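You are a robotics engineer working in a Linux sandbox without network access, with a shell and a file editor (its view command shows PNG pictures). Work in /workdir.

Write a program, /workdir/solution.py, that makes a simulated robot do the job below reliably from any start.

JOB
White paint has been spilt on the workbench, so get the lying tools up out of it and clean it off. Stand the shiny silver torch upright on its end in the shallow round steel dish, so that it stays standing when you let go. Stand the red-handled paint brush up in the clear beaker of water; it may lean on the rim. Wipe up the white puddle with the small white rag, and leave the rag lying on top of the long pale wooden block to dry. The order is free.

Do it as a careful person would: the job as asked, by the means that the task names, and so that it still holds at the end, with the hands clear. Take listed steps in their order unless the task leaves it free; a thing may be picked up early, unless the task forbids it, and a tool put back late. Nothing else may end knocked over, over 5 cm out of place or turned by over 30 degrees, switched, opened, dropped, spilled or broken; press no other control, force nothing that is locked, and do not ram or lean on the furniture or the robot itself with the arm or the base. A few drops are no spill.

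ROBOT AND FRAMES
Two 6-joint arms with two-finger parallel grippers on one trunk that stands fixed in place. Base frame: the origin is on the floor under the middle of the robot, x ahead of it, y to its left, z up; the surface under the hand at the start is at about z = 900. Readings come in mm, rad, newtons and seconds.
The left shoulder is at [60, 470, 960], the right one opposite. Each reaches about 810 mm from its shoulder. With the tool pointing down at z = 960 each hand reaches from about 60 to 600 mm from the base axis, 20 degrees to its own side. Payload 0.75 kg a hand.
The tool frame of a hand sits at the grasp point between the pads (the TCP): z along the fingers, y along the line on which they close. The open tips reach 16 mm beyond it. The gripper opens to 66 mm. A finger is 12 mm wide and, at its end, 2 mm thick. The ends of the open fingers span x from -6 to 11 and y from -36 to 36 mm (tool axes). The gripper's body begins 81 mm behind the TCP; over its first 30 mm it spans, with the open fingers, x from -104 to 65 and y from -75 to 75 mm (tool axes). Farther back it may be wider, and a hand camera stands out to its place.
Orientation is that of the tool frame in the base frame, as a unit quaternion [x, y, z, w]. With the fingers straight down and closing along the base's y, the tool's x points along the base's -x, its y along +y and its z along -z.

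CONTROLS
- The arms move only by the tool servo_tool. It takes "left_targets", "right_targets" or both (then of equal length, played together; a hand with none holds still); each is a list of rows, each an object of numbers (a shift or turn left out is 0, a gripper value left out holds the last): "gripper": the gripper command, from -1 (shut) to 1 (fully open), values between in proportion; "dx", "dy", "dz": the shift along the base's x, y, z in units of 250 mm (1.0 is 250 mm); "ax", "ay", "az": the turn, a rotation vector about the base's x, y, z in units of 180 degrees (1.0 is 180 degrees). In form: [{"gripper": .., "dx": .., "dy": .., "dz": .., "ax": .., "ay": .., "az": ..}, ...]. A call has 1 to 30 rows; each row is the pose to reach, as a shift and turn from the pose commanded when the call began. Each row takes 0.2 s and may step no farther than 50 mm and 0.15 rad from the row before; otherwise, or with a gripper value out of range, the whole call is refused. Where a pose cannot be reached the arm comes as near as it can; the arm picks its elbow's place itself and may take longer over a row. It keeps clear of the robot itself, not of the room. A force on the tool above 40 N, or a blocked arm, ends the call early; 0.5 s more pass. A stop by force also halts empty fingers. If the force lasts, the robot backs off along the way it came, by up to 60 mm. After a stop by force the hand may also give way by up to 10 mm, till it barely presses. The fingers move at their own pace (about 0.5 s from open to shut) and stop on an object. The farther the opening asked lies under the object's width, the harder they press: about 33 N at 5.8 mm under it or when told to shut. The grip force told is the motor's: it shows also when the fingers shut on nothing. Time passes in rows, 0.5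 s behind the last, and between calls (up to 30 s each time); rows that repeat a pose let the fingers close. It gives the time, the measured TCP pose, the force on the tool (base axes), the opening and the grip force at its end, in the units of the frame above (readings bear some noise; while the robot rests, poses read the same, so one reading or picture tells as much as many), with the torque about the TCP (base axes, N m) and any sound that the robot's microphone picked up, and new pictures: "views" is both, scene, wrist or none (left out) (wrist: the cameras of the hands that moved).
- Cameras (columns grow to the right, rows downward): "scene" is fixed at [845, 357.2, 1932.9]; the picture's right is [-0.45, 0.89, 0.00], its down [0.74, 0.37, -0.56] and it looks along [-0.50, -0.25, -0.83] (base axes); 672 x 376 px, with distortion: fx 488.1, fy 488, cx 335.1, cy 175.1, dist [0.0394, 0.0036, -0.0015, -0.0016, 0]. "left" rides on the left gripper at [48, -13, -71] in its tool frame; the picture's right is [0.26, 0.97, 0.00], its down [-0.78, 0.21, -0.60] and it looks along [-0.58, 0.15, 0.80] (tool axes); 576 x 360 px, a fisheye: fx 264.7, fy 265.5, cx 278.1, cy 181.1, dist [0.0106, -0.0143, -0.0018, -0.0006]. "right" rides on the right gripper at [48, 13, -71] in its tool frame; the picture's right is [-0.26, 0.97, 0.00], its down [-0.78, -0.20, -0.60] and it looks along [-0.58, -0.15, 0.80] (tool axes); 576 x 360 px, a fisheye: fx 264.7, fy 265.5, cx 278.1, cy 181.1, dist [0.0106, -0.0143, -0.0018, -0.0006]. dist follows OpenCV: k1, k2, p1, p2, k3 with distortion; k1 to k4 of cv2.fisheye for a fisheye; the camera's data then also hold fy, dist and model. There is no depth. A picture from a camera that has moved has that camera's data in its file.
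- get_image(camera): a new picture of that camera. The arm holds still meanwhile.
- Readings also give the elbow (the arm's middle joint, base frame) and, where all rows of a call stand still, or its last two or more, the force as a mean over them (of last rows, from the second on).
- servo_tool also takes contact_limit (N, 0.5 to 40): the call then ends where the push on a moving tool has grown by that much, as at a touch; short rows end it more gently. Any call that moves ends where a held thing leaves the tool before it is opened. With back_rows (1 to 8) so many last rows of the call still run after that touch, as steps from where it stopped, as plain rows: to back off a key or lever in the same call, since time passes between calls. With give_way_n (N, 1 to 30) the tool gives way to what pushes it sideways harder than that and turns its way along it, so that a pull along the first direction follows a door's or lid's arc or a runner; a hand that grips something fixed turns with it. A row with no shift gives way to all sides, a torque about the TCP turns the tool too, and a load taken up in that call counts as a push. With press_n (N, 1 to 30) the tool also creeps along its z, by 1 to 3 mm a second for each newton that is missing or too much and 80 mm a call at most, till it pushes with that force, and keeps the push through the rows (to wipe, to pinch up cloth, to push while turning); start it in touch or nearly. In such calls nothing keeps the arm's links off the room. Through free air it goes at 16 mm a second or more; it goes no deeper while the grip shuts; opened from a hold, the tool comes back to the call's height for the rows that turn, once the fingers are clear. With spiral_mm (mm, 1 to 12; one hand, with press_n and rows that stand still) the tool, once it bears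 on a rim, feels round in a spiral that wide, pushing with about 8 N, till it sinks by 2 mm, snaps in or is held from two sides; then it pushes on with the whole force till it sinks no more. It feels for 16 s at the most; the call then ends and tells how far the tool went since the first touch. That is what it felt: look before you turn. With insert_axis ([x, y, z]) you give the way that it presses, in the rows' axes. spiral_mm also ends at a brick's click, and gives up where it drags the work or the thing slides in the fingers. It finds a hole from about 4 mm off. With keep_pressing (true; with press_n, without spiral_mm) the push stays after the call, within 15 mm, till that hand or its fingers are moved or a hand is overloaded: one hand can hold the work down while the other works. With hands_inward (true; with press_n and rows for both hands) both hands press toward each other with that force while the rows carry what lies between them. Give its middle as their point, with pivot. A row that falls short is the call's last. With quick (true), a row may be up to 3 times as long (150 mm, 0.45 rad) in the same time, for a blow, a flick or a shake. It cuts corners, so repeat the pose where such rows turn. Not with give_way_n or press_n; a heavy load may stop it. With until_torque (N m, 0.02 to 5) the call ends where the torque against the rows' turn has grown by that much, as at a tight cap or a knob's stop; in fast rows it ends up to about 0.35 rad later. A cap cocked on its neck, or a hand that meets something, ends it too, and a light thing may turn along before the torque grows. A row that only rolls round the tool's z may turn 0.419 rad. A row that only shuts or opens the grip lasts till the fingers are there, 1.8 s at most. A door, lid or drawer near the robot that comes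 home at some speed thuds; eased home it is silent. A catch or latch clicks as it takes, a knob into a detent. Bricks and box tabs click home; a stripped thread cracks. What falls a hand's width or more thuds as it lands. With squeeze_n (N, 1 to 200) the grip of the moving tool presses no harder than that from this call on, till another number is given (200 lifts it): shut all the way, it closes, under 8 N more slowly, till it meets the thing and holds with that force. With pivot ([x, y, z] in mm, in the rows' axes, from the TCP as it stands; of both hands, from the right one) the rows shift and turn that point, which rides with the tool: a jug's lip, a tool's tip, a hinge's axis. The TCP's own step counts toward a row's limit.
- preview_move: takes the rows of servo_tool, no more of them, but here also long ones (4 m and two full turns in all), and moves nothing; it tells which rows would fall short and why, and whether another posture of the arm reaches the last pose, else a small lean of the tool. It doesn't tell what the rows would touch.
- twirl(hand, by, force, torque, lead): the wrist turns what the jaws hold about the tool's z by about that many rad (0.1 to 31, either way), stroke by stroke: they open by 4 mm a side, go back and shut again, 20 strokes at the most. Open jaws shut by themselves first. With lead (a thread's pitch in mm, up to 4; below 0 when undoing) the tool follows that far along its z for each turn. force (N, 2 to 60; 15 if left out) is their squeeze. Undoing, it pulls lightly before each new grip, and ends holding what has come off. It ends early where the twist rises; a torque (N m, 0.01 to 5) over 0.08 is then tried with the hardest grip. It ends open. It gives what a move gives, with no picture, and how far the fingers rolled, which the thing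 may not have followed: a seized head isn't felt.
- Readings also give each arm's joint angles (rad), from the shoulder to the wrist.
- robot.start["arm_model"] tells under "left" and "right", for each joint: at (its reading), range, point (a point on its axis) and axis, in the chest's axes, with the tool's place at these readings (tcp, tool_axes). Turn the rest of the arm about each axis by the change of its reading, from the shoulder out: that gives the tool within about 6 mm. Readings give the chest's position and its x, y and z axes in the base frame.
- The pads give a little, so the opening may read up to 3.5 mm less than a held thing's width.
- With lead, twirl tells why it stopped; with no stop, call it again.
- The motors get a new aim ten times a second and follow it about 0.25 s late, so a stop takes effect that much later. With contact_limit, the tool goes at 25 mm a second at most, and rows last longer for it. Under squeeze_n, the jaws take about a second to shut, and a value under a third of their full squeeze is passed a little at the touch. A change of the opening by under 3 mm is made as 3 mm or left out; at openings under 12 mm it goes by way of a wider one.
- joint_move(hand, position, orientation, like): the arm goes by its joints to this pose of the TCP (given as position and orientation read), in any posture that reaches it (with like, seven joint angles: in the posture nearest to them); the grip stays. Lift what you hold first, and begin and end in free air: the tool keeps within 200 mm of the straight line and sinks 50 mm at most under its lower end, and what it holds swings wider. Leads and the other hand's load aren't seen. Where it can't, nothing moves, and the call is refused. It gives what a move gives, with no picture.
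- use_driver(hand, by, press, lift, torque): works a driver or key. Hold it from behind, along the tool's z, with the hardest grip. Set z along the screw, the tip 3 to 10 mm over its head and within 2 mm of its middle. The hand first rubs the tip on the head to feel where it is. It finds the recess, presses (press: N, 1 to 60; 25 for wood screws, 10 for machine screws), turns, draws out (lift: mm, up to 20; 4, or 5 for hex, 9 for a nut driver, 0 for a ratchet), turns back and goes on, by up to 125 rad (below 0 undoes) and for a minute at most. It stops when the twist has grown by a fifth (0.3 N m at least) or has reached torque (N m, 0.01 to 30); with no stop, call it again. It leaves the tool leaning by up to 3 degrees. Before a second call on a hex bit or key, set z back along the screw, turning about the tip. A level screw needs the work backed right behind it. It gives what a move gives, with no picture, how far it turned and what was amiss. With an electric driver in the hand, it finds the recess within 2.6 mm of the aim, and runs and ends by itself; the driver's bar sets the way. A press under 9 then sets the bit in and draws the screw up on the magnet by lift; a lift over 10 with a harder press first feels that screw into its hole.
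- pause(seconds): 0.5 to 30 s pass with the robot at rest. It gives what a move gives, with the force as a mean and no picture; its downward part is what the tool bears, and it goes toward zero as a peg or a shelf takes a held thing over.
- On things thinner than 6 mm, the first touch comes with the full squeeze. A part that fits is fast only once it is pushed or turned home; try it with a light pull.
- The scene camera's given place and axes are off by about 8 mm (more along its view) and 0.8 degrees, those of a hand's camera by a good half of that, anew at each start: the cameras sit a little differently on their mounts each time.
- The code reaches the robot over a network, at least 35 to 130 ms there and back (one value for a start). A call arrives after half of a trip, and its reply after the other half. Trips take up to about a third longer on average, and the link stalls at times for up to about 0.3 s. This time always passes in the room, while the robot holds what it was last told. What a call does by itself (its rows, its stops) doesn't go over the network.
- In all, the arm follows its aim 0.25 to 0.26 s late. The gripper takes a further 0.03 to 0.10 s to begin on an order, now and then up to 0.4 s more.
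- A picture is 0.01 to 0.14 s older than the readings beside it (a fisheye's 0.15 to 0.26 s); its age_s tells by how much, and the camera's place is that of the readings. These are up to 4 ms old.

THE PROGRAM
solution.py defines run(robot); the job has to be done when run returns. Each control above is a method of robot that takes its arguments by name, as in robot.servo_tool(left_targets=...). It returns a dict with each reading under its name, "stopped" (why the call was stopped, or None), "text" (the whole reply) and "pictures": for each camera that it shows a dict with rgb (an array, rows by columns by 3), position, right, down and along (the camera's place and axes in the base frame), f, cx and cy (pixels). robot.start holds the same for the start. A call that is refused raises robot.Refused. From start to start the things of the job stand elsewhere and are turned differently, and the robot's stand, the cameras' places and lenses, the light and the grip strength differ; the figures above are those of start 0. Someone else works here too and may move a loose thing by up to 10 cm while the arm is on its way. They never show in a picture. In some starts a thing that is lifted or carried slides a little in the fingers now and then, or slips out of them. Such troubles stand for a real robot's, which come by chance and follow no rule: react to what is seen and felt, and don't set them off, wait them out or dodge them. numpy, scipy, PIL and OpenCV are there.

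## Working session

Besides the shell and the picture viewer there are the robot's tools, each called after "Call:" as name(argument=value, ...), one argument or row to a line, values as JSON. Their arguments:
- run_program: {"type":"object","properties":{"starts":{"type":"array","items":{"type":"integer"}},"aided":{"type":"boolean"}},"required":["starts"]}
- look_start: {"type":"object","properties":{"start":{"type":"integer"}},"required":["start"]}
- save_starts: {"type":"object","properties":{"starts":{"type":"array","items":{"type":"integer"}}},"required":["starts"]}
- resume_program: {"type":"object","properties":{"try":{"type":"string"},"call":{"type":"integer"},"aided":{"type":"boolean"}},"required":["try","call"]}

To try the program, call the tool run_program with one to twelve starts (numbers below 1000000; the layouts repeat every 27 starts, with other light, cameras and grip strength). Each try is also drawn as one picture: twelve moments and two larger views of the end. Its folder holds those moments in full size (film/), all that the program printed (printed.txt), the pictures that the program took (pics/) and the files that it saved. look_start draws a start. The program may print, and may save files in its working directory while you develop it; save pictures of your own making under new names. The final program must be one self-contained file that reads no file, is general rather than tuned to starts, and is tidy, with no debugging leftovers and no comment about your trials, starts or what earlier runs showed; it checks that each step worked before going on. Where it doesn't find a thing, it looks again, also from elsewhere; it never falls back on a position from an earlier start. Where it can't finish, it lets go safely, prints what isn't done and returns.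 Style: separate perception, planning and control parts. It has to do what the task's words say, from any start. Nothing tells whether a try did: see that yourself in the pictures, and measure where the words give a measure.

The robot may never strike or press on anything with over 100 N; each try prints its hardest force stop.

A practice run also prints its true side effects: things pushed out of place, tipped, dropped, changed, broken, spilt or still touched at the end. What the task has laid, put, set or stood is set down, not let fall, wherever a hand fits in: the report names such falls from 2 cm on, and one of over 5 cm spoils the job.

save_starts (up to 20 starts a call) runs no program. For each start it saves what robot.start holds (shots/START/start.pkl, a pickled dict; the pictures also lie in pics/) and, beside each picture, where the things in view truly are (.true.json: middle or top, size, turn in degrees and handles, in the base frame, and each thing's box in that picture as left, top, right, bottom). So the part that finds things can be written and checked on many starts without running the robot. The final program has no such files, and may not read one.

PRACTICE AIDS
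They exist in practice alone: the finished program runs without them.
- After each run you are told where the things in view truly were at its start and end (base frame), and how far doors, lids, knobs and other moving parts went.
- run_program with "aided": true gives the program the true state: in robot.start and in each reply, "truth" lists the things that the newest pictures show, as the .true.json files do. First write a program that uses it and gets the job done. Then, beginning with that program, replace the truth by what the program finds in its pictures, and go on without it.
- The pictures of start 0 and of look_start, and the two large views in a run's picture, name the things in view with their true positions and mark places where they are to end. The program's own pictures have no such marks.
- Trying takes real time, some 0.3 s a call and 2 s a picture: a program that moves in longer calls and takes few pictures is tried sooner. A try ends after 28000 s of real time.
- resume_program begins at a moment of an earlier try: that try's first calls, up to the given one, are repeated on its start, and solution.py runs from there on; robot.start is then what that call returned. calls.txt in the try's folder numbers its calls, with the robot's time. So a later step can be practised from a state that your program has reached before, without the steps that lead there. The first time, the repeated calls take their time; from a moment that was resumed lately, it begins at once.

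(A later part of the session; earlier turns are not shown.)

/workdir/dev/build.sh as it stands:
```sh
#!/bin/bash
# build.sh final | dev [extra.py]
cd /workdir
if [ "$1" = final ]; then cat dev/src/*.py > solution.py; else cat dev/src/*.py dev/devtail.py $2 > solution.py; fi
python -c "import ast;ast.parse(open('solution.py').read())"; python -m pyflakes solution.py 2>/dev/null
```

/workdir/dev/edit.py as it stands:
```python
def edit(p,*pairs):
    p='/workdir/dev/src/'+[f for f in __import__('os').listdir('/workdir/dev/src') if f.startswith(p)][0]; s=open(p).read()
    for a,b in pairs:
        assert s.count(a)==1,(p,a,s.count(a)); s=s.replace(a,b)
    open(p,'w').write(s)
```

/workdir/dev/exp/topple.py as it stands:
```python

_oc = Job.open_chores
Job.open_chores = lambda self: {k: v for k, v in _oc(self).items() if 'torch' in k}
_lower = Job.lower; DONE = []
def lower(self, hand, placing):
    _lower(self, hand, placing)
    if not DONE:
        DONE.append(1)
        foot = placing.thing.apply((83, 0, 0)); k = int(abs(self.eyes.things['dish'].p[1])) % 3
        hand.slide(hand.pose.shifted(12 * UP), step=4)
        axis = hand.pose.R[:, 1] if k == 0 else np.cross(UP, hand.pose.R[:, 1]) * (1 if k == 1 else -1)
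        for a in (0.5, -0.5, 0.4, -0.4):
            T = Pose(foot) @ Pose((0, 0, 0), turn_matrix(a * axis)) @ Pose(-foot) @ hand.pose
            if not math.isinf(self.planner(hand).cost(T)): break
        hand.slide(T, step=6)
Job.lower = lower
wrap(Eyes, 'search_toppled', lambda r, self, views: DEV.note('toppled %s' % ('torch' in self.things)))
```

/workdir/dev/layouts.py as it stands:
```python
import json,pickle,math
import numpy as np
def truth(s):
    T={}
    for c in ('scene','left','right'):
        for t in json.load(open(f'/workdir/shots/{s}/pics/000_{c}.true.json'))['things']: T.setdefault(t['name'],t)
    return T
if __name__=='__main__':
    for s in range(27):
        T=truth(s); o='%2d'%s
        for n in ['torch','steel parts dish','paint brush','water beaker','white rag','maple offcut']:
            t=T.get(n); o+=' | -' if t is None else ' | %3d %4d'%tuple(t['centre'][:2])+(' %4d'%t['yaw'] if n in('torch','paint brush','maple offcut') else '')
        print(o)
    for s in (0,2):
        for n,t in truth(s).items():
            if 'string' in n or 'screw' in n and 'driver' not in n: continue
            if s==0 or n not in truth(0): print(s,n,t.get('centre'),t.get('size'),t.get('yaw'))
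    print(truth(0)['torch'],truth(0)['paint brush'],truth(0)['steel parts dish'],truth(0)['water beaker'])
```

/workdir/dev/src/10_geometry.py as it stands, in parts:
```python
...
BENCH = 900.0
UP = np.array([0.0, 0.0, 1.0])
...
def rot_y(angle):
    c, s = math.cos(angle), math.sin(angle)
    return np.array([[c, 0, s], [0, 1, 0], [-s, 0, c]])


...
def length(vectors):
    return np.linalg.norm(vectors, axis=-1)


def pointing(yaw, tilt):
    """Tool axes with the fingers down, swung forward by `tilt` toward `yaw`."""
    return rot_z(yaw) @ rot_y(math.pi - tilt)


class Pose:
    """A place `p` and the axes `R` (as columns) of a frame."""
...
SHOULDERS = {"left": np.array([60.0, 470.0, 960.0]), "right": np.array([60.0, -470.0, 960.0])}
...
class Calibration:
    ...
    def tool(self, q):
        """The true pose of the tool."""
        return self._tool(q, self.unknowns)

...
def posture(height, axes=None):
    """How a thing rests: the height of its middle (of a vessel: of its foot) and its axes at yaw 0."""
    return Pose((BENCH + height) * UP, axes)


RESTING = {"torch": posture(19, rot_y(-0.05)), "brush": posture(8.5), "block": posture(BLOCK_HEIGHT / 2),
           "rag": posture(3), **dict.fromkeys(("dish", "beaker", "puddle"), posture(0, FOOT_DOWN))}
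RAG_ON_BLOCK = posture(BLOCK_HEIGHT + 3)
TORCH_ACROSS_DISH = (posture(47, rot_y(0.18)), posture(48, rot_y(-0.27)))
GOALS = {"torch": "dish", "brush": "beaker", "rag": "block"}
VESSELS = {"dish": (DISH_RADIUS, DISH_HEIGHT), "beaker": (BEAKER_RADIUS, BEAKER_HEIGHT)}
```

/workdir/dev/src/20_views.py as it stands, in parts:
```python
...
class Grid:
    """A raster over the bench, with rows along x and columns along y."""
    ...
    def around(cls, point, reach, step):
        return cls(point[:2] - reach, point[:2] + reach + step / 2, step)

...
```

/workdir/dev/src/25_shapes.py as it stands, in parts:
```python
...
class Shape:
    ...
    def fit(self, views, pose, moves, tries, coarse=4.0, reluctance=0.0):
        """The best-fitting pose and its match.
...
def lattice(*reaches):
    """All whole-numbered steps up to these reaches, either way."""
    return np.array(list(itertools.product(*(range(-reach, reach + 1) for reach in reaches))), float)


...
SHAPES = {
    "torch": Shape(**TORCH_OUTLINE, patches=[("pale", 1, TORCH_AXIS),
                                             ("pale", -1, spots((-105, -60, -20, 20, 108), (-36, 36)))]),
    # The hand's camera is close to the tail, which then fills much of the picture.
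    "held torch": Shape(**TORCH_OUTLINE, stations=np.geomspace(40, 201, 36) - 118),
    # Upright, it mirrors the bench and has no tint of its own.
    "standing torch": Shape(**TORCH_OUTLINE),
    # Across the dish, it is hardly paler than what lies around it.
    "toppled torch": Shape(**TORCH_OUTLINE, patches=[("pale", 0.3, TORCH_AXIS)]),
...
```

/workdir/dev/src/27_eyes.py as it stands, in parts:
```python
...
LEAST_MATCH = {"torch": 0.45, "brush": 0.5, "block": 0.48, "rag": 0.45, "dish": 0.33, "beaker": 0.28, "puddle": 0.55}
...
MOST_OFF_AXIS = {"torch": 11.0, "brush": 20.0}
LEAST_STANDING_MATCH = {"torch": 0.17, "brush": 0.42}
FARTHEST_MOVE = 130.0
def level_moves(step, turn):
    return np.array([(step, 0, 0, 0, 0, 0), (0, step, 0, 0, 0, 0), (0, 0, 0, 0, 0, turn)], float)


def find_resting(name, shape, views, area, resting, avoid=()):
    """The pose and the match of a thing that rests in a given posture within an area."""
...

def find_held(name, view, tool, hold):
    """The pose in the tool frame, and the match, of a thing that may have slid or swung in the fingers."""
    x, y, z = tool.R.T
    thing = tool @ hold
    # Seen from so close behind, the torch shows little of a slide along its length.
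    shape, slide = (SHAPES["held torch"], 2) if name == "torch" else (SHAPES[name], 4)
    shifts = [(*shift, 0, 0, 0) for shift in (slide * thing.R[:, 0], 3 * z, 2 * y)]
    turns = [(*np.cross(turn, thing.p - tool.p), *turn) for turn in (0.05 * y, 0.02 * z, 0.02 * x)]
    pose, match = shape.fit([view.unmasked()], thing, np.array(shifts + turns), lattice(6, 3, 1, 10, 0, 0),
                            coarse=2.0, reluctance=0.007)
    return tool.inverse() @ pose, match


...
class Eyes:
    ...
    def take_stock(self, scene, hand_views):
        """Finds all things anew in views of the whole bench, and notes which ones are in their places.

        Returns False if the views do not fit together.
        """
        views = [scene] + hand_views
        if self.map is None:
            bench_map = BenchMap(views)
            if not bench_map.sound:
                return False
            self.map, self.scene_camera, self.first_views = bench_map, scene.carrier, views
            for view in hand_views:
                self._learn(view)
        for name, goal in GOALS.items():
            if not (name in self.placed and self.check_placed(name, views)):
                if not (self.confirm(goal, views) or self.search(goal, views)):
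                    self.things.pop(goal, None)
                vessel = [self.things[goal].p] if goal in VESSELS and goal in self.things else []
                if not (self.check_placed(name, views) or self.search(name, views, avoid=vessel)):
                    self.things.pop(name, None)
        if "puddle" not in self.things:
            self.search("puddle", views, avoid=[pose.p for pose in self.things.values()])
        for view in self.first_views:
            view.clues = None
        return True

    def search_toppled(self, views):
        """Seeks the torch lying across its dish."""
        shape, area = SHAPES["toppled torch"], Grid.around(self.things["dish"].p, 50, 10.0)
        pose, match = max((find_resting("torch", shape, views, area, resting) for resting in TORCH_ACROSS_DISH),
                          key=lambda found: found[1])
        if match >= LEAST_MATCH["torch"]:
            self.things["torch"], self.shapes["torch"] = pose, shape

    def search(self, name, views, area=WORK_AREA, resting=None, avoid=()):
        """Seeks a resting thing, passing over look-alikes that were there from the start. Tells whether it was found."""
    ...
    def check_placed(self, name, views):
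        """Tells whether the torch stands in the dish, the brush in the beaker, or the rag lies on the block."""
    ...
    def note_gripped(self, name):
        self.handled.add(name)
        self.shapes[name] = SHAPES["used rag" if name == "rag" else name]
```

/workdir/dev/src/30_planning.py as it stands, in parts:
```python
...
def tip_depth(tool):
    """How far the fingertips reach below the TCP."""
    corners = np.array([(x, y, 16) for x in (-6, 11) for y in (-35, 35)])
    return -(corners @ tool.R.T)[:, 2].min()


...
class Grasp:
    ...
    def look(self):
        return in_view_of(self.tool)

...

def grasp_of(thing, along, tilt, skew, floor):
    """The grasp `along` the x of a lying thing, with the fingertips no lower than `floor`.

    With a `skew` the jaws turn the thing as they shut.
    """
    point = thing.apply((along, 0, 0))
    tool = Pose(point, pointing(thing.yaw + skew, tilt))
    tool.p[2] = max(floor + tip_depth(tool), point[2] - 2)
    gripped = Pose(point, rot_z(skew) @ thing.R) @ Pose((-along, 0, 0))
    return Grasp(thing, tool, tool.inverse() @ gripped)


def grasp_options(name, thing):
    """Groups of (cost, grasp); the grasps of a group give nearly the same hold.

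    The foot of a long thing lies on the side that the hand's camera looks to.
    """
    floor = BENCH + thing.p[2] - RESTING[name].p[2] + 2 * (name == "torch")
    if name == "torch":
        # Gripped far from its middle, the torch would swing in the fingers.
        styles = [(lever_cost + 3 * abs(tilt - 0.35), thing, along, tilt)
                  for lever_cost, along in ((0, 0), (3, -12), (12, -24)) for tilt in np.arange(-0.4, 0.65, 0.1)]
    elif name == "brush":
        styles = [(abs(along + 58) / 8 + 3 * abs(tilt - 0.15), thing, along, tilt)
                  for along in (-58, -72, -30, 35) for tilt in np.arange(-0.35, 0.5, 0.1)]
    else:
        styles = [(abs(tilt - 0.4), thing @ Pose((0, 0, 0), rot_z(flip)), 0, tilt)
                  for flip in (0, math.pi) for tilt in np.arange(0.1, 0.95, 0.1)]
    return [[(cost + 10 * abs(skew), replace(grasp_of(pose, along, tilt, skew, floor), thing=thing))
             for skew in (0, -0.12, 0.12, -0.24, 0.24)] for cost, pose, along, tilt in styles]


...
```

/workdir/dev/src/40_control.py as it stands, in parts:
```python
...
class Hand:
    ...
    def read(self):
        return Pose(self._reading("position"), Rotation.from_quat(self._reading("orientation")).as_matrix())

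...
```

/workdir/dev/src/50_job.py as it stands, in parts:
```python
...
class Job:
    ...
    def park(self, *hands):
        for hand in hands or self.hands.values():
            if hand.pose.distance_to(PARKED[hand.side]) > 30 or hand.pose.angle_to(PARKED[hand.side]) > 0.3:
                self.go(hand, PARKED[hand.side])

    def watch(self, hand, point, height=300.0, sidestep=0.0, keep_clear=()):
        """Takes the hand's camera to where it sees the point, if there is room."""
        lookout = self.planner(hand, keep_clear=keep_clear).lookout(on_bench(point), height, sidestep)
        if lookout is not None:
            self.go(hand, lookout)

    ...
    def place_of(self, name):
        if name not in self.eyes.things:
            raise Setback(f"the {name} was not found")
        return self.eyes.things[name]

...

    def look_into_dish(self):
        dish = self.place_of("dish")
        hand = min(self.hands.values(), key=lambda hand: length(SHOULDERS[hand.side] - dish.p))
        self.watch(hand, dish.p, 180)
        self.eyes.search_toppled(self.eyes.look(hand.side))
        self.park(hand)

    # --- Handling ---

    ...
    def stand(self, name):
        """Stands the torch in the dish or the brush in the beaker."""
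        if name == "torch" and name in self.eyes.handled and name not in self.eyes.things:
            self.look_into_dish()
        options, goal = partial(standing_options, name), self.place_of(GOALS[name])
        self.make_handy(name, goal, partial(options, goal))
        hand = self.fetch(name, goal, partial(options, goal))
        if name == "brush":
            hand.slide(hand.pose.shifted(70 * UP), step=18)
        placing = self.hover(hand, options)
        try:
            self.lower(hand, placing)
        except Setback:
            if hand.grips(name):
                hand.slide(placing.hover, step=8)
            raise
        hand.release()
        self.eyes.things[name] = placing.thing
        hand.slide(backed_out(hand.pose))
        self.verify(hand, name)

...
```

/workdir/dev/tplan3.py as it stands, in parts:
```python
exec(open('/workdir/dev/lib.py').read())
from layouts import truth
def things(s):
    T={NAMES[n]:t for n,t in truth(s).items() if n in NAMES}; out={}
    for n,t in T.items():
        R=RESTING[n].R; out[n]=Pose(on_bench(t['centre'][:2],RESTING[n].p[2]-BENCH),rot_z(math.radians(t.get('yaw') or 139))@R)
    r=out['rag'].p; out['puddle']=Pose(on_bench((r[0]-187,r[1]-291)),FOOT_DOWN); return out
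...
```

```bash
cd /workdir && cat > /tmp/e1.py <<'EOF'
import sys; sys.path.insert(0,'/workdir/dev')
from edit import edit
edit('10',('''TORCH_ACROSS_DISH = (posture(47, rot_y(0.18)), posture(48, rot_y(-0.27)))
''','''# The torch propped on the rim of the dish: from inside or from outside, with either end up.
TORCH_PROPPED = [posture(height, rot_y(dip)) for height, dip in ((47, 0.18), (48, -0.27), (38, 0.22), (41, -0.33))]
'''))
edit('27',
('''                vessel = [self.things[goal].p] if goal in VESSELS and goal in self.things else []
                if not (self.check_placed(name, views) or self.search(name, views, avoid=vessel)):
''','''                if not (self.check_placed(name, views) or self._search_toppled(name, views) or self.search(name, views)):
'''),
('''    def search_toppled(self, views):
        """Seeks the torch lying across its dish."""
        shape, area = SHAPES["toppled torch"], Grid.around(self.things["dish"].p, 50, 10.0)
        pose, match = max((find_resting("torch", shape, views, area, resting) for resting in TORCH_ACROSS_DISH),
                          key=lambda found: found[1])
        if match >= LEAST_MATCH["torch"]:
            self.things["torch"], self.shapes["torch"] = pose, shape
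''','''    def _search_toppled(self, name, views):
        """Tells whether the thing is the torch, and has toppled onto the rim of its dish."""
        if name != "torch" or name not in self.handled or "dish" not in self.things:
            return False
        pose, match = find_toppled(views, self.things["dish"])
        toppled = match >= LEAST_TOPPLED_MATCH and pose.p[2] > RESTING[name].p[2] + 10
        self.shapes[name] = SHAPES["toppled torch" if toppled else name]
        if toppled:
            self.things[name] = pose
        return toppled
'''),
('''def find_held(name''','''def find_toppled(views, dish):
    """The pose and the match of the torch near its dish, be it flat on the bench or propped on the rim."""
    shape, area = SHAPES["toppled torch"], Grid.around(dish.p, 120, 10.0)
    pose, _ = max((find_resting("torch", shape, views, area, resting) for resting in [RESTING["torch"], *TORCH_PROPPED]),
                  key=lambda found: found[1])
    moves = np.vstack([level_moves(4, 0.05), (*4 * UP, 0, 0, 0), (0, 0, 0, *0.05 * pose.R[:, 1])])
    return shape.fit(views, pose, moves, lattice(1, 1, 1, 2, 2), coarse=3.0)


def find_held(name'''),
('''LEAST_STANDING_MATCH =''','''LEAST_TOPPLED_MATCH = 0.42
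LEAST_STANDING_MATCH ='''),
('''        self.shapes[name] = SHAPES["used rag" if name == "rag" else name]''','''        self.shapes[name] = SHAPES["used rag" if name == "rag" else name]'''))
edit('25',('# Across the dish, it is hardly paler','# On the dish, it is hardly paler'))
edit('30',
('''def grasp_of(thing, along, tilt, skew, floor):
    """The grasp `along` the x of a lying thing, with the fingertips no lower than `floor`.
''','''def grasp_of(thing, along, tilt, skew, depth):
    """The grasp `along` the x of a lying thing, with the fingertips no more than `depth` under its axis.
'''),
('''    tool = Pose(point, pointing(thing.yaw + skew, tilt))
    tool.p[2] = max(floor + tip_depth(tool), point[2] - 2)
''','''    tool = Pose(point, pointing(thing.yaw + skew, tilt + math.asin(thing.R[2, 0])))
    tool.p[2] += max(tip_depth(tool) - depth, -2)
'''),
('''    floor = BENCH + thing.p[2] - RESTING[name].p[2] + 2 * (name == "torch")
''','''    depth = RESTING[name].p[2] - BENCH - 2 * (name == "torch")
'''),
('''3 * abs(tilt - 0.35), thing, along, tilt)
                  for lever_cost, along in ((0, 0), (3, -12), (12, -24)) for tilt in np.arange(-0.4, 0.65, 0.1)]''',
'''3 * abs(tilt - 0.3), thing, along, tilt)
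                  for lever_cost, along in ((0, 0), (3, -12), (12, -24)) for tilt in np.arange(-0.5, 0.65, 0.1)]'''),
('tilt, skew, floor), thing=thing','tilt, skew, depth), thing=thing'))
edit('50',
('''    def look_into_dish(self):
        dish = self.place_of("dish")
        hand = min(self.hands.values(), key=lambda hand: length(SHOULDERS[hand.side] - dish.p))
        self.watch(hand, dish.p, 180)
        self.eyes.search_toppled(self.eyes.look(hand.side))
        self.park(hand)

''',''),
('''        if name == "torch" and name in self.eyes.handled and name not in self.eyes.things:
            self.look_into_dish()
''',''))
EOF
python /tmp/e1.py; sed -i "s/^wrap(Eyes, 'search_toppled'.*/wrap(globals(), 'find_toppled', lambda r, views, dish: DEV.note('toppled m%.2f%s' % (r[1], DEV.versus('torch', r[0]))))/; s/for a in (0.5, -0.5, 0.4, -0.4)/for a in (0.45, 0.4, -0.45, -0.4)/" dev/exp/topple.py; python - <<'EOF'
s=open('/workdir/dev/exp/topple.py').read()
s=s.replace("k = int(abs(self.eyes.things['dish'].p[1])) % 3","k = 1 + int(abs(self.eyes.things['dish'].p[1])) % 2")
open('/workdir/dev/exp/topple.py','w').write(s)
EOF
python dev/tplan3.py torch | head -1; dev/build.sh dev dev/exp/topple.py
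```

```text
torch 0:l1 1:l26 2:l1 3:l2 4:l1 5:l1 6:l1 7:l1 8:l11 9:l2 10:l2 11:l13 12:l12 13:l1 14:l2 15:l1 16:l9 17:l1 18:l1 19:l3 20:l4 21:l1 22:l1 23:l4 24:l5 25:l1 26:l8 10s
```

Call:
run_program(
  starts=[21,24,25,26],
  aided=true,
)

```text
start 21: the program ran to its end; ended at 356 s after 231 calls; force stops 1, the hardest at 48 N; side effects: none; picture: runs/039_start21/film.png
truly, at the start (base frame, mm): torch middle [358.0, 144.0, 922.0], turned -80.0 degrees; steel parts dish middle [531.0, 43.0, 921.0], turned -85.0 degrees; paint brush middle [341.0, -449.0, 908.0], turned 165.0 degrees; water beaker middle [429.0, -139.0, 960.0], turned 92.0 degrees; white rag middle [495.0, 191.0, 903.0], its own corners [[442.0, 207.0, 903.0], [514.0, 143.0, 903.0], [547.0, 173.0, 903.0], [475.0, 237.0, 903.0]], 100% lying open; maple offcut middle [315.0, 432.0, 910.0], turned 56.0 degrees; old bridge plate middle [500.0, 450.0, 906.0], turned -90.0 degrees; sanding block middle [528.0, -589.0, 910.0], turned -42.0 degrees; dull control plate middle [590.0, 430.0, 901.0], turned -95.0 degrees; black meter plug middle [597.0, -720.0, 967.0], turned -86.0 degrees; guitar neck middle [104.0, -821.0, 992.0], turned -21.0 degrees; inner neck holder bar middle [159.0, -857.0, 1020.0], turned to -0.0 degrees (shut 0.0, open 110.0); spare knob middle [654.0, -574.0, 912.0], turned -50.0 degrees; red meter plug middle [606.0, -738.0, 967.0], turned -86.0 degrees
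truly, at the end (base frame, mm): torch middle [529.0, 47.0, 996.0], turned -65.0 degrees; steel parts dish middle [531.0, 43.0, 921.0], turned -85.0 degrees; paint brush middle [341.0, -449.0, 908.0], turned 165.0 degrees; water beaker middle [429.0, -139.0, 960.0], turned 92.0 degrees; white rag middle [495.0, 191.0, 903.0], its own corners [[442.0, 207.0, 903.0], [514.0, 143.0, 903.0], [547.0, 173.0, 903.0], [475.0, 237.0, 903.0]], 100% lying open; maple offcut middle [315.0, 432.0, 910.0], turned 56.0 degrees; old bridge plate middle [500.0, 450.0, 906.0], turned -90.0 degrees; sanding block middle [528.0, -589.0, 910.0], turned -42.0 degrees; dull control plate middle [590.0, 430.0, 901.0], turned -95.0 degrees; guitar neck middle [104.0, -821.0, 992.0], turned -21.0 degrees; inner neck holder bar middle [159.0, -857.0, 1020.0], turned to -0.0 degrees (shut 0.0, open 110.0)
truly, parts that move: inner neck holder bar turns from 0 (shut) to 110 (open) degrees: -0 at the start, -0 to -0 on the way, -0 at the end; cleaner start key slides from 0 (shut) to 2 (open) mm: -0 at the start, -0 to -0 on the way, -0 at the end; buffing wheel turns from 0 (shut) to 360 (open) degrees: 0 at the start, 0 to 0 on the way, 0 at the end; buffer power key slides from 0 (shut) to 2 (open) mm: -0 at the start, -0 to -0 on the way, -0 at the end; multimeter dial turns from 0 (shut) to 180 (open) degrees: 0 at the start, 0 to 0 on the way, 0 at the end; cleaner lid turns from 0 (shut) to 105 (open) degrees: -0 at the start, -0 to -0 on the way, -0 at the end; kitchen scale tare button slides from 0 (shut) to 2 (open) mm: -0 at the start, -0 to -0 on the way, -0 at the end
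Setback: the torch does not sit well in the fingers.
Setback: the thing slipped out of the fingers.
Setback: the torch did not stay in its place.

start 24: the program ran to its end; ended at 486 s after 299 calls; force stops 0; side effects: rag was laid on the spill, not wiped over it; picture: runs/039_start24/film.png
truly, at the start (base frame, mm): torch middle [338.0, 192.0, 922.0], turned 160.0 degrees; steel parts dish middle [568.0, 112.0, 921.0], turned 91.0 degrees; paint brush middle [445.0, -305.0, 908.0], turned 72.0 degrees; water beaker middle [438.0, -54.0, 960.0], turned 74.0 degrees; white rag middle [495.0, 241.0, 903.0], its own corners [[442.0, 257.0, 903.0], [514.0, 193.0, 903.0], [547.0, 223.0, 903.0], [475.0, 287.0, 903.0]], 100% lying open; maple offcut middle [397.0, 492.0, 910.0], turned -119.0 degrees; sanding block middle [528.0, -539.0, 910.0], turned -42.0 degrees; guitar neck middle [104.0, -771.0, 992.0], turned -21.0 degrees; black meter plug middle [597.0, -670.0, 967.0], turned -86.0 degrees; red meter plug middle [606.0, -688.0, 967.0], turned -86.0 degrees; high E guitar string middle [224.0, -824.0, 944.0]; B guitar string middle [200.0, -821.0, 941.0]; G guitar string middle [182.0, -815.0, 933.0]; spare knob middle [654.0, -524.0, 912.0], turned -50.0 degrees; D guitar string middle [177.0, -820.0, 930.0]; blue parts bin middle [668.0, -533.0, 926.0], turned -86.0 degrees
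truly, at the end (base frame, mm): torch middle [463.0, 93.0, 941.0], turned 13.0 degrees; steel parts dish middle [568.0, 113.0, 921.0], turned 93.0 degrees; paint brush middle [445.0, -305.0, 908.0], turned 72.0 degrees; water beaker middle [426.0, -49.0, 960.0], turned 91.0 degrees; white rag middle [495.0, 233.0, 903.0], its own corners [[442.0, 237.0, 903.0], [519.0, 191.0, 903.0], [549.0, 224.0, 903.0], [468.0, 273.0, 903.0]], 100% lying open; maple offcut middle [397.0, 492.0, 910.0], turned -119.0 degrees; old bridge plate middle [500.0, 500.0, 906.0], turned -90.0 degrees; sanding block middle [528.0, -539.0, 910.0], turned -42.0 degrees; inner neck holder bar middle [159.0, -807.0, 1020.0], turned to -0.0 degrees (shut 0.0, open 110.0); guitar neck middle [104.0, -771.0, 992.0], turned -21.0 degrees; dull control plate middle [590.0, 480.0, 901.0], turned -95.0 degrees; black meter plug middle [597.0, -670.0, 967.0], turned -86.0 degrees; high E guitar string middle [224.0, -824.0, 944.0]; B guitar string middle [200.0, -821.0, 941.0]; G guitar string middle [182.0, -815.0, 933.0]
truly, parts that move: buffing wheel turns from 0 (shut) to 360 (open) degrees: 0 at the start, 0 to 0 on the way, 0 at the end; buffer power key slides from 0 (shut) to 2 (open) mm: -0 at the start, -0 to -0 on the way, -0 at the end; cleaner lid turns from 0 (shut) to 105 (open) degrees: -0 at the start, -0 to -0 on the way, -0 at the end; multimeter dial turns from 0 (shut) to 180 (open) degrees: 0 at the start, 0 to 0 on the way, 0 at the end; cleaner start key slides from 0 (shut) to 2 (open) mm: -0 at the start, -0 to -0 on the way, -0 at the end; kitchen scale tare button slides from 0 (shut) to 2 (open) mm: -0 at the start, -0 to -0 on the way, -0 at the end; inner neck holder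 bar turns from 0 (shut) to 110 (open) degrees: -0 at the start, -0 to -0 on the way, -0 at the end
Setback: the thing slipped out of the fingers.
Setback: the torch has moved.
Setback: the torch did not stay in its place.
Setback: the torch has moved.
Setback: the torch does not sit well in the fingers.
Not done: the torch does not stand in the dish.

start 25: the program ran to its end; ended at 223 s after 154 calls; force stops 2, the hardest at 40 N; side effects: none; picture: runs/039_start25/film.png
truly, at the start (base frame, mm): torch middle [386.0, 137.0, 922.0], turned -104.0 degrees; steel parts dish middle [540.0, 80.0, 921.0], turned -90.0 degrees; paint brush middle [409.0, -293.0, 908.0], turned 108.0 degrees; water beaker middle [518.0, -88.0, 960.0], turned 171.0 degrees; white rag middle [545.0, 241.0, 903.0], its own corners [[492.0, 257.0, 903.0], [564.0, 193.0, 903.0], [597.0, 223.0, 903.0], [525.0, 287.0, 903.0]], 100% lying open; maple offcut middle [323.0, 502.0, 910.0], turned 90.0 degrees; guitar neck middle [154.0, -771.0, 992.0], turned -21.0 degrees; inner neck holder bar middle [209.0, -807.0, 1020.0], turned to -0.0 degrees (shut 0.0, open 110.0); sanding block middle [578.0, -539.0, 910.0], turned -42.0 degrees; sixth tuning peg middle [-14.0, -662.0, 975.0], turned to 0.0 degrees (shut 0.0, open 360.0); high E guitar string middle [274.0, -824.0, 944.0]; B guitar string middle [250.0, -821.0, 941.0]; outer neck holder bar middle [45.0, -746.0, 980.0], turned to 0.6 degrees (shut 0.0, open 110.0); G guitar string middle [232.0, -815.0, 933.0]; D guitar string middle [227.0, -820.0, 930.0]; A guitar string middle [232.0, -833.0, 932.0]
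truly, at the end (base frame, mm): torch middle [540.0, 80.0, 996.0], turned 111.0 degrees; steel parts dish middle [540.0, 80.0, 921.0], turned -90.0 degrees; paint brush middle [409.0, -293.0, 908.0], turned 108.0 degrees; water beaker middle [518.0, -88.0, 960.0], turned 171.0 degrees; white rag middle [545.0, 241.0, 903.0], its own corners [[492.0, 257.0, 903.0], [564.0, 193.0, 903.0], [597.0, 223.0, 903.0], [525.0, 287.0, 903.0]], 100% lying open; maple offcut middle [323.0, 502.0, 910.0], turned 90.0 degrees; guitar neck middle [154.0, -771.0, 992.0], turned -21.0 degrees; inner neck holder bar middle [209.0, -807.0, 1020.0], turned to -0.0 degrees (shut 0.0, open 110.0); old bridge plate middle [550.0, 500.0, 906.0], turned -90.0 degrees; sixth tuning peg middle [-14.0, -662.0, 975.0], turned to 0.0 degrees (shut 0.0, open 360.0); outer neck holder bar middle [45.0, -746.0, 980.0], turned to 0.6 degrees (shut 0.0, open 110.0); sanding block middle [578.0, -539.0, 910.0], turned -42.0 degrees; fifth tuning peg middle [-49.0, -651.0, 966.0], turned to 0.0 degrees (shut 0.0, open 360.0); B guitar string middle [250.0, -821.0, 941.0]; high E guitar string middle [274.0, -824.0, 944.0]; G guitar string middle [232.0, -815.0, 933.0]
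truly, parts that move: inner neck holder bar turns from 0 (shut) to 110 (open) degrees: -0 at the start, -0 to -0 on the way, -0 at the end; sixth tuning peg turns from 0 (shut) to 360 (open) degrees: 0 at the start, 0 to 0 on the way, 0 at the end; outer neck holder bar turns from 0 (shut) to 110 (open) degrees: 0.6 at the start, 0.6 to 0.6 on the way, 0.6 at the end; fifth tuning peg turns from 0 (shut) to 360 (open) degrees: 0 at the start, 0 to 0 on the way, 0 at the end; cleaner start key slides from 0 (shut) to 2 (open) mm: -0 at the start, -0 to -0 on the way, -0 at the end; buffing wheel turns from 0 (shut) to 360 (open) degrees: 0 at the start, 0 to 0 on the way, 0 at the end; cleaner lid turns from 0 (shut) to 105 (open) degrees: -0 at the start, -0 to -0 on the way, -0 at the end; kitchen scale tare button slides from 0 (shut) to 2 (open) mm: -0 at the start, -0 to -0 on the way, -0 at the end
Setback: the torch did not stay in its place.

start 26: the program ran to its end; ended at 317 s after 220 calls; force stops 0; side effects: none; picture: runs/039_start26/film.png
truly, at the start (base frame, mm): torch middle [354.0, 159.0, 922.0], turned 107.0 degrees; steel parts dish middle [556.0, 53.0, 921.0], turned 176.0 degrees; paint brush middle [460.0, -375.0, 908.0], turned -152.0 degrees; water beaker middle [388.0, -209.0, 960.0], turned -86.0 degrees; white rag middle [495.0, 191.0, 903.0], its own corners [[442.0, 207.0, 903.0], [514.0, 143.0, 903.0], [547.0, 173.0, 903.0], [475.0, 237.0, 903.0]], 100% lying open; maple offcut middle [392.0, 454.0, 910.0], turned 87.0 degrees; old bridge plate middle [500.0, 450.0, 906.0], turned -90.0 degrees; sanding block middle [528.0, -589.0, 910.0], turned -42.0 degrees; dull control plate middle [590.0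, 430.0, 901.0], turned -95.0 degrees; black meter plug middle [597.0, -720.0, 967.0], turned -86.0 degrees; guitar neck middle [104.0, -821.0, 992.0], turned -21.0 degrees; spare knob middle [654.0, -574.0, 912.0], turned -50.0 degrees; red meter plug middle [606.0, -738.0, 967.0], turned -86.0 degrees
truly, at the end (base frame, mm): torch middle [549.0, 54.0, 996.0], turned 52.0 degrees; steel parts dish middle [556.0, 53.0, 921.0], turned 176.0 degrees; paint brush middle [460.0, -375.0, 908.0], turned -152.0 degrees; water beaker middle [388.0, -209.0, 960.0], turned -86.0 degrees; white rag middle [495.0, 191.0, 903.0], its own corners [[442.0, 207.0, 903.0], [514.0, 143.0, 903.0], [547.0, 173.0, 903.0], [475.0, 237.0, 903.0]], 100% lying open; maple offcut middle [392.0, 454.0, 910.0], turned 87.0 degrees; old bridge plate middle [500.0, 450.0, 906.0], turned -90.0 degrees; sanding block middle [528.0, -589.0, 910.0], turned -42.0 degrees; dull control plate middle [590.0, 430.0, 901.0], turned -95.0 degrees; guitar neck middle [104.0, -821.0, 992.0], turned -21.0 degrees; inner neck holder bar middle [159.0, -857.0, 1020.0], turned to -0.0 degrees (shut 0.0, open 110.0)
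truly, parts that move: inner neck holder bar turns from 0 (shut) to 110 (open) degrees: -0 at the start, -0 to -0 on the way, -0 at the end; cleaner start key slides from 0 (shut) to 2 (open) mm: -0 at the start, -0 to -0 on the way, -0 at the end; cleaner lid turns from 0 (shut) to 105 (open) degrees: -0 at the start, -0 to -0 on the way, -0 at the end; buffing wheel turns from 0 (shut) to 360 (open) degrees: 0 at the start, 0 to 0 on the way, 0 at the end; kitchen scale tare button slides from 0 (shut) to 2 (open) mm: -0 at the start, -0 to -0 on the way, -0 at the end; buffer power key slides from 0 (shut) to 2 (open) mm: -0 at the start, -0 to -0 on the way, -0 at the end; multimeter dial turns from 0 (shut) to 180 (open) degrees: 0 at the start, 0 to 0 on the way, 0 at the end
Setback: the torch did not stay in its place.
Setback: the torch has moved.
```

```bash
cd /workdir && for s in 21 24; do echo == $s; grep -E "torch|PRINT|STOP|SOUND|grip 0|toppled|touch" runs/039_start$s/notes.txt | grep -v -E "rest torch n2[0-9] l[12]|rest torch n25|stand torch m0.0" | cut -c1-128 | sed 's/stopped in //; s/torch//' | uniq | tail -n +2 ; done; for s in 25 26; do echo == $s; grep -E "PRINT|STOP|SOUND|toppled|n3 l[1-3]" runs/039_start$s/notes.txt | cut -c1-128; done
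```

```text
== 21
21 t20 plan  left cost1.1 along0 tilt0.40
25 t37 rest  n3 l0 m0.15 at[369 167 919] y-13 t-3 d[59 -5 -3] ty-85.0 tt0
29 t41 rest  n3 l0 m0.53 at[307 142 919] y-91 t-3 d[ -3 -30  -3] ty-85.0 tt0
29 t41 rest  n27 l0 m0.72 at[305 175 919] y-84 t-3 d[-5  3 -3] ty-85.0 tt0
29 t41 plan  left cost1.1 along0 tilt0.40
32 t45 rest  n3 l0 m0.71 at[306 169 919] y-84 t-3 d[-4 -3 -3] ty-85.0 tt0
35 t49 rest  n3 l0 m0.68 at[307 162 919] y-85 t-3 d[ -3 -10  -3] ty-85.0 tt0
38 t53 grip 0 z900.6 l F[0 1 7] g27.0/31.9
42 t58 held  m0.11 ch[-12.2  -2.5  18. ][  1.  -13.9   2.8] at[308 143 975] y-88 t-16 d[ -2 -29   6] ty-85.0 tt16
42 t58 PRINT Setback: the  does not sit well in the fingers.
47 t64 STOP row 7 (left hand): the force on the tool passed its limit at 48 N (the readings are from after the 
47 t64 touch True l err[ 1.2 -0.6 23.8][-1.9 -0.6  0.6] F[-2  2 -2] g24.3/31.9
68 t92 toppled m0.34 at[537  72 941] y107 t-26 d[229 -98  19] ty-85.0 tt0
68 t92 rest  n48 l0 m0.63 at[303 174 919] y-84 t-3 d[-5  4 -3] ty-85.0 tt0
68 t92 plan  left cost1.1 along0 tilt0.40
72 t114 rest  n3 l0 m0.71 at[305 167 919] y-84 t-3 d[-3 -3 -3] ty-85.0 tt0
76 t118 rest  n3 l0 m0.69 at[305 165 919] y-84 t-3 d[-3 -5 -3] ty-85.0 tt0
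79 t122 grip 0 z900.8 l F[-1  2  5] g27.0/32.3
81 t126 STOP row 6 (left hand): the held thing left the tool; the commanded pose is now the measured one
81 t126 PRINT Setback: the thing slipped out of the fingers.
102 t154 toppled m0.32 at[511  57 938] y140 t-24 d[ 212 -136   16] ty-79.0 tt0
102 t154 rest  n48 l0 m0.72 at[294 196 919] y-78 t-3 d[-5  3 -3] ty-79.0 tt0
102 t154 plan  left cost1.1 along0 tilt0.40
106 t179 rest  n3 l0 m0.71 at[296 188 919] y-78 t-3 d[-3 -5 -3] ty-79.0 tt0
109 t182 rest  n3 l0 m0.69 at[296 191 919] y-78 t-3 d[-3 -2 -3] ty-79.0 tt0
114 t188 grip 0 z903.0 l F[ 4 -1 10] g28.5/32.3
118 t193 held  m0.25 ch[ 1.8 -2.  -2. ][-0.2 -1.   0.7] at[293 193 989] y-79 t-3 d[-6  0 -2] ty-80.0 tt0
126 t203 held  m0.24 ch[ 0.7 -0.6 -2.1][ 0.2 -0.7  0.6] at[ 525   45 1052] y58 t89 d[-1  4 -1] ty16.0 tt94
131 t208 held  m0.22 ch[ 1.9 -1.2 -2.2][-0.1 -0.2  0.4] at[ 525   49 1029] y-33 t89 d[-1  4  0] ty5.0 tt94
136 t214 touch True l err[ 1.  -1.   9.6][ 0.2 -0.1 -0.4] F[  2   0 -10] g28.4/31.9
142 t222 stand  m0.13 at[517   3 996] y0 t90 d[ 82 -28  50] ty37.0 tt95
149 t232 PRINT Setback: the  did not stay in its place.
169 t256 toppled m0.45 at[426  36 947] y36 t-23 d[-9  5  1] ty37.0 tt95
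169 t256 plan  left cost5.0 along1 tilt0.50
169 t256 plan  right cost3.0 along1 tilt0.30
169 t256 plan  left cost5.0 along1 tilt0.50
169 t256 plan  right cost3.0 along1 tilt0.30
173 t278 rest  n3 l28 m0.52 at[425  35 947] y34 t-23 d[-10   4   1] ty37.0 tt95
177 t281 rest  n3 l28 m0.53 at[430  38 947] y34 t-23 d[-5  7  1] ty37.0 tt95
181 t286 grip 0 z928.0 r F[-5 -4  5] g27.6/32.0
185 t291 held  m0.20 ch[-4.9  0.9 -0.1][-1.   4.8 -1.8] at[ 435   43 1020] y27 t-18 d[-2 10  6] ty33.0 tt95
193 t304 held  m0.31 ch[-8.2  0.   2.1][0.1 2.2 1.2] at[ 527   50 1052] y145 t86 d[ -2   0 -12] ty-158.0 tt90
199 t310 held  m0.29 ch[-3.8  0.3 -0.5][2.1 1.6 0.5] at[ 524   44 1033] y-113 t90 d[-3  0 -6] ty-71.0 tt93
207 t320 touch True r err[ 0.3 -0.1 -5.7][-0.2 -0.   0. ] F[  4   6 -10] g26.2/31.5
211 t324 stand  m0.28 at[527  47 996] y0 t90 d[-2  0  0] ty-65.0 tt93
232 t356 stand  m0.33 at[527  46 996] y0 t90 d[-2 -1  0] ty-65.0 tt93
== 24
21 t21 plan  left cost4.7 along0 tilt0.30
26 t44 rest  n3 l0 m0.72 at[337 192 919] y160 t-3 d[-1  0 -3] ty160.0 tt0
30 t48 rest  n3 l0 m0.75 at[334 193 919] y160 t-3 d[-4  1 -3] ty160.0 tt0
34 t53 grip 0 z898.4 l F[0 0 6] g26.4/32.9
38 t58 held  m0.28 ch[-1.8 -0.7  0.1][0.6 0.3 1.4] at[335 192 993] y166 t-3 d[-6  2 -3] ty165.0 tt1
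39 t61 STOP row 8 (left hand): the held thing left the tool; the commanded pose is now the measured one
39 t61 PRINT Setback: the thing slipped out of the fingers.
61 t94 toppled m0.43 at[474 222 922] y177 t-3 d[-2  2 -1] ty179.0 tt36
61 t94 rest  n48 l0 m0.52 at[576 480 919] y83 t-3 d[100 260  -4] ty179.0 tt36
61 t94 rest  n48 l0 m0.48 at[469 219 919] y8 t-3 d[-7 -1 -4] ty179.0 tt36
61 t94 plan  left cost1.1 along0 tilt0.40
65 t120 rest  n3 l0 m0.60 at[474 220 919] y178 t-3 d[-2  0 -4] ty179.0 tt36
69 t123 rest  n3 l0 m0.51 at[475 220 919] y178 t-3 d[-1  0 -4] ty179.0 tt36
69 t123 rest  n27 l0 m0.51 at[475 220 919] y178 t-3 d[-1  0 -4] ty179.0 tt36
69 t123 plan  left cost34.3 along-12 tilt-0.00
69 t123 PRINT Setback: the  has moved.
89 t150 toppled m0.47 at[473 220 921] y178 t-1 d[-3  0 -2] ty179.0 tt36
89 t150 rest  n48 l0 m0.52 at[482 220 919] y178 t-3 d[ 6  0 -4] ty179.0 tt36
89 t150 plan  left cost41.2 along-24 tilt-0.10
89 t150 plan  left cost2.0 along0 tilt0.30
89 t150 plan  left cost13.6 along0 tilt0.20
89 t150 plan  left cost34.3 along-12 tilt-0.00
89 t150 plan  left cost15.8 along0 tilt0.20
89 t150 plan  left cost1.7 along0 tilt0.40
89 t150 plan  left cost1.4 along0 tilt0.40
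89 t150 plan  left cost1.3 along0 tilt0.40
89 t150 plan  left cost1.2 along0 tilt0.40
89 t150 plan  left cost4.0 along-0 tilt-0.20
94 t186 rest  n3 l0 m0.58 at[475 219 919] y178 t-3 d[-1 -1 -4] ty179.0 tt36
98 t190 rest  n3 l0 m0.56 at[459 217 919] y-175 t-3 d[-17  -3  -4] ty179.0 tt36
103 t197 rest  n3 l0 m0.50 at[474 219 919] y178 t-3 d[-2 -1 -4] ty179.0 tt36
103 t197 plan  left cost3.9 along-0 tilt-0.20
107 t205 rest  n3 l0 m0.58 at[475 219 919] y178 t-3 d[-1 -1 -4] ty179.0 tt36
111 t209 rest  n3 l0 m0.57 at[461 216 919] y-174 t-3 d[-15  -4  -4] ty179.0 tt36
116 t214 grip 0 z901.3 l F[1 1 7] g26.0/33.1
120 t219 held  m0.33 ch[-7.7 -3.2 11.6][-1.3 12.2  0.9] at[456 216 977] y-175 t9 d[-19   0 -18] ty-173.0 tt31
130 t232 touch False l err[-1.4 -1.4 -7.4][ 0.2 -0.  -0.5] F[ -1  -1 -11] g25.6/33.4
134 t243 plan  left cost1.4 along0 tilt0.40
138 t252 rest  n3 l0 m0.68 at[409 311 919] y-124 t-3 d[-4 -2 -3] ty-123.0 tt36
143 t256 rest  n3 l0 m0.66 at[408 312 919] y-124 t-3 d[-5 -1 -3] ty-123.0 tt36
146 t261 grip 0 z900.7 l F[-5  2  4] g27.0/33.0
150 t264 held  m0.25 ch[-4.1 -2.3  0.6][-0.1 -1.1  1.4] at[407 311 992] y-126 t-4 d[-6 -5 -3] ty-123.0 tt42
156 t272 held  m0.25 ch[-6.  -0.5 -0.6][ 0.4 -0.2  0.3] at[ 564  111 1057] y-23 t88 d[-1 -1 -8] ty-32.0 tt95
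161 t278 held  m0.23 ch[-0.5  0.  -2.5][ 1.4  0.4 -0.2] at[ 561  115 1029] y-36 t90 d[ 0 -1 -3] ty-42.0 tt93
164 t282 touch True l err[0.9 1.2 7.8][0.2 0.2 0.4] F[ -2   4 -10] g26.8/33.1
170 t289 stand  m0.15 at[540  73 996] y0 t90 d[ 74 -10  55] ty21.0 tt155
177 t299 PRINT Setback: the  did not stay in its place.
197 t323 toppled m0.52 at[458  85 947] y24 t-25 d[-8  2  6] ty21.0 tt155
197 t323 plan  left cost9.2 along0 tilt0.60
201 t345 rest  n3 l28 m0.40 at[456  84 947] y20 t-25 d[-10   1   6] ty21.0 tt155
205 t350 rest  n3 l28 m0.51 at[457  85 947] y23 t-25 d[-9  2  6] ty21.0 tt155
205 t350 plan  left cost8.6 along0 tilt0.60
208 t355 rest  n3 l28 m0.45 at[457  84 947] y21 t-25 d[-9  1  6] ty21.0 tt155
212 t360 rest  n3 l28 m0.51 at[458  85 947] y23 t-25 d[-8  2  6] ty21.0 tt155
212 t360 plan  left cost8.5 along0 tilt0.60
215 t364 rest  n3 l28 m0.43 at[454  85 947] y21 t-25 d[-12   2   6] ty21.0 tt155
219 t369 rest  n3 l28 m0.51 at[457  85 947] y24 t-25 d[-9  2  6] ty21.0 tt155
219 t369 plan  left cost8.7 along0 tilt0.60
219 t369 PRINT Setback: the  has moved.
239 t395 toppled m0.48 at[459  82 944] y20 t-21 d[-7 -1  3] ty21.0 tt155
239 t395 plan  left cost8.4 along0 tilt0.60
243 t412 rest  n3 l25 m0.45 at[461  83 944] y20 t-21 d[-5  0  3] ty21.0 tt155
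246 t415 rest  n3 l25 m0.44 at[461  84 944] y21 t-21 d[-5  1  3] ty21.0 tt155
250 t420 rest  n3 l25 m0.53 at[460  83 944] y21 t-21 d[-6  0  3] ty21.0 tt155
250 t420 plan  left cost8.4 along0 tilt0.60
253 t425 rest  n3 l25 m0.51 at[459  83 944] y20 t-21 d[-7  0  3] ty21.0 tt155
256 t428 rest  n3 l25 m0.44 at[460  83 944] y20 t-21 d[-6  0  3] ty21.0 tt155
260 t432 rest  n3 l25 m0.53 at[460  83 944] y20 t-21 d[-6  0  3] ty21.0 tt155
260 t432 plan  left cost8.3 along0 tilt0.60
263 t437 rest  n3 l25 m0.51 at[459  84 944] y21 t-21 d[-7  1  3] ty21.0 tt155
266 t440 rest  n3 l25 m0.46 at[458  84 944] y21 t-21 d[-8  1  3] ty21.0 tt155
270 t445 grip 0 z923.5 l F[-1  3  3] g27.0/33.0
274 t449 held  m0.14 ch[-9.9 -2.7 11.2][1.7 9.7 0.7] at[ 474   81 1015] y6 t-11 d[10 -1 18] ty8.0 tt173
274 t449 PRINT Setback: the  does not sit well in the fingers.
279 t457 touch True l err[-0.8  0.4 12.5][ 0.  -0.1  0.6] F[-2  3 -7] g28.9/32.8
300 t486 toppled m0.56 at[455  96 948] y16 t-25 d[-8  3  7] ty13.0 tt155
300 t486 PRINT Not done: the  does not stand in the dish.
== 25
73 t100 PRINT Setback: the torch did not stay in its place.
93 t126 toppled m0.47 at[590 173 945] y-100 t-21 d[1 1 2] ty-104.0 tt115
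97 t146 rest torch n3 l26 m0.43 at[590 176 945] y-101 t-21 d[1 4 2] ty-104.0 tt115
101 t151 rest torch n3 l26 m0.52 at[590 172 945] y-100 t-21 d[1 0 2] ty-104.0 tt115
104 t156 rest torch n3 l26 m0.46 at[590 175 945] y-101 t-21 d[1 3 2] ty-104.0 tt115
107 t159 rest torch n3 l26 m0.49 at[590 174 945] y-101 t-21 d[1 2 2] ty-104.0 tt115
115 t170 STOP stopped in row 3 (left hand): the force on the tool passed its limit at 40 N (the readings are from after the 
116 t171 STOP stopped in row 3 (left hand): the force on the tool passed its limit at 40 N (the readings are from after the 
== 26
76 t101 PRINT Setback: the torch did not stay in its place.
96 t128 toppled m0.48 at[529 153 944] y-99 t-22 d[-5  2 -2] ty-102.0 tt64
100 t148 rest torch n3 l25 m0.50 at[529 153 944] y-98 t-22 d[-5  2 -2] ty-102.0 tt64
103 t151 rest torch n3 l25 m0.49 at[529 135 944] y-98 t-22 d[ -5 -16  -2] ty-102.0 tt64
107 t156 rest torch n3 l25 m0.51 at[529 153 944] y-98 t-22 d[-5  2 -2] ty-102.0 tt64
110 t161 rest torch n3 l25 m0.49 at[529 153 944] y-98 t-22 d[-5  2 -2] ty-102.0 tt64
113 t164 rest torch n3 l25 m0.48 at[529 134 944] y-98 t-22 d[ -5 -17  -2] ty-102.0 tt64
117 t169 rest torch n3 l25 m0.51 at[529 154 944] y-98 t-22 d[-5  3 -2] ty-102.0 tt64
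120 t174 rest torch n3 l25 m0.49 at[529 153 944] y-98 t-22 d[-5  2 -2] ty-102.0 tt64
124 t178 rest torch n3 l25 m0.49 at[529 135 944] y-98 t-22 d[ -5 -16  -2] ty-102.0 tt64
128 t183 rest torch n3 l25 m0.51 at[529 153 944] y-99 t-22 d[-5  2 -2] ty-102.0 tt64
128 t183 PRINT Setback: the torch has moved.
148 t209 toppled m0.49 at[529 153 945] y-96 t-20 d[-5  2 -1] ty-102.0 tt64
152 t230 rest torch n3 l26 m0.45 at[528 135 945] y-97 t-20 d[ -6 -16  -1] ty-102.0 tt64
156 t234 rest torch n3 l26 m0.50 at[529 154 945] y-97 t-20 d[-5  3 -1] ty-102.0 tt64
159 t239 rest torch n3 l26 m0.50 at[529 156 945] y-98 t-20 d[-5  5 -1] ty-102.0 tt64
162 t242 rest torch n3 l26 m0.51 at[529 145 945] y-98 t-20 d[-5 -6 -1] ty-102.0 tt64
```

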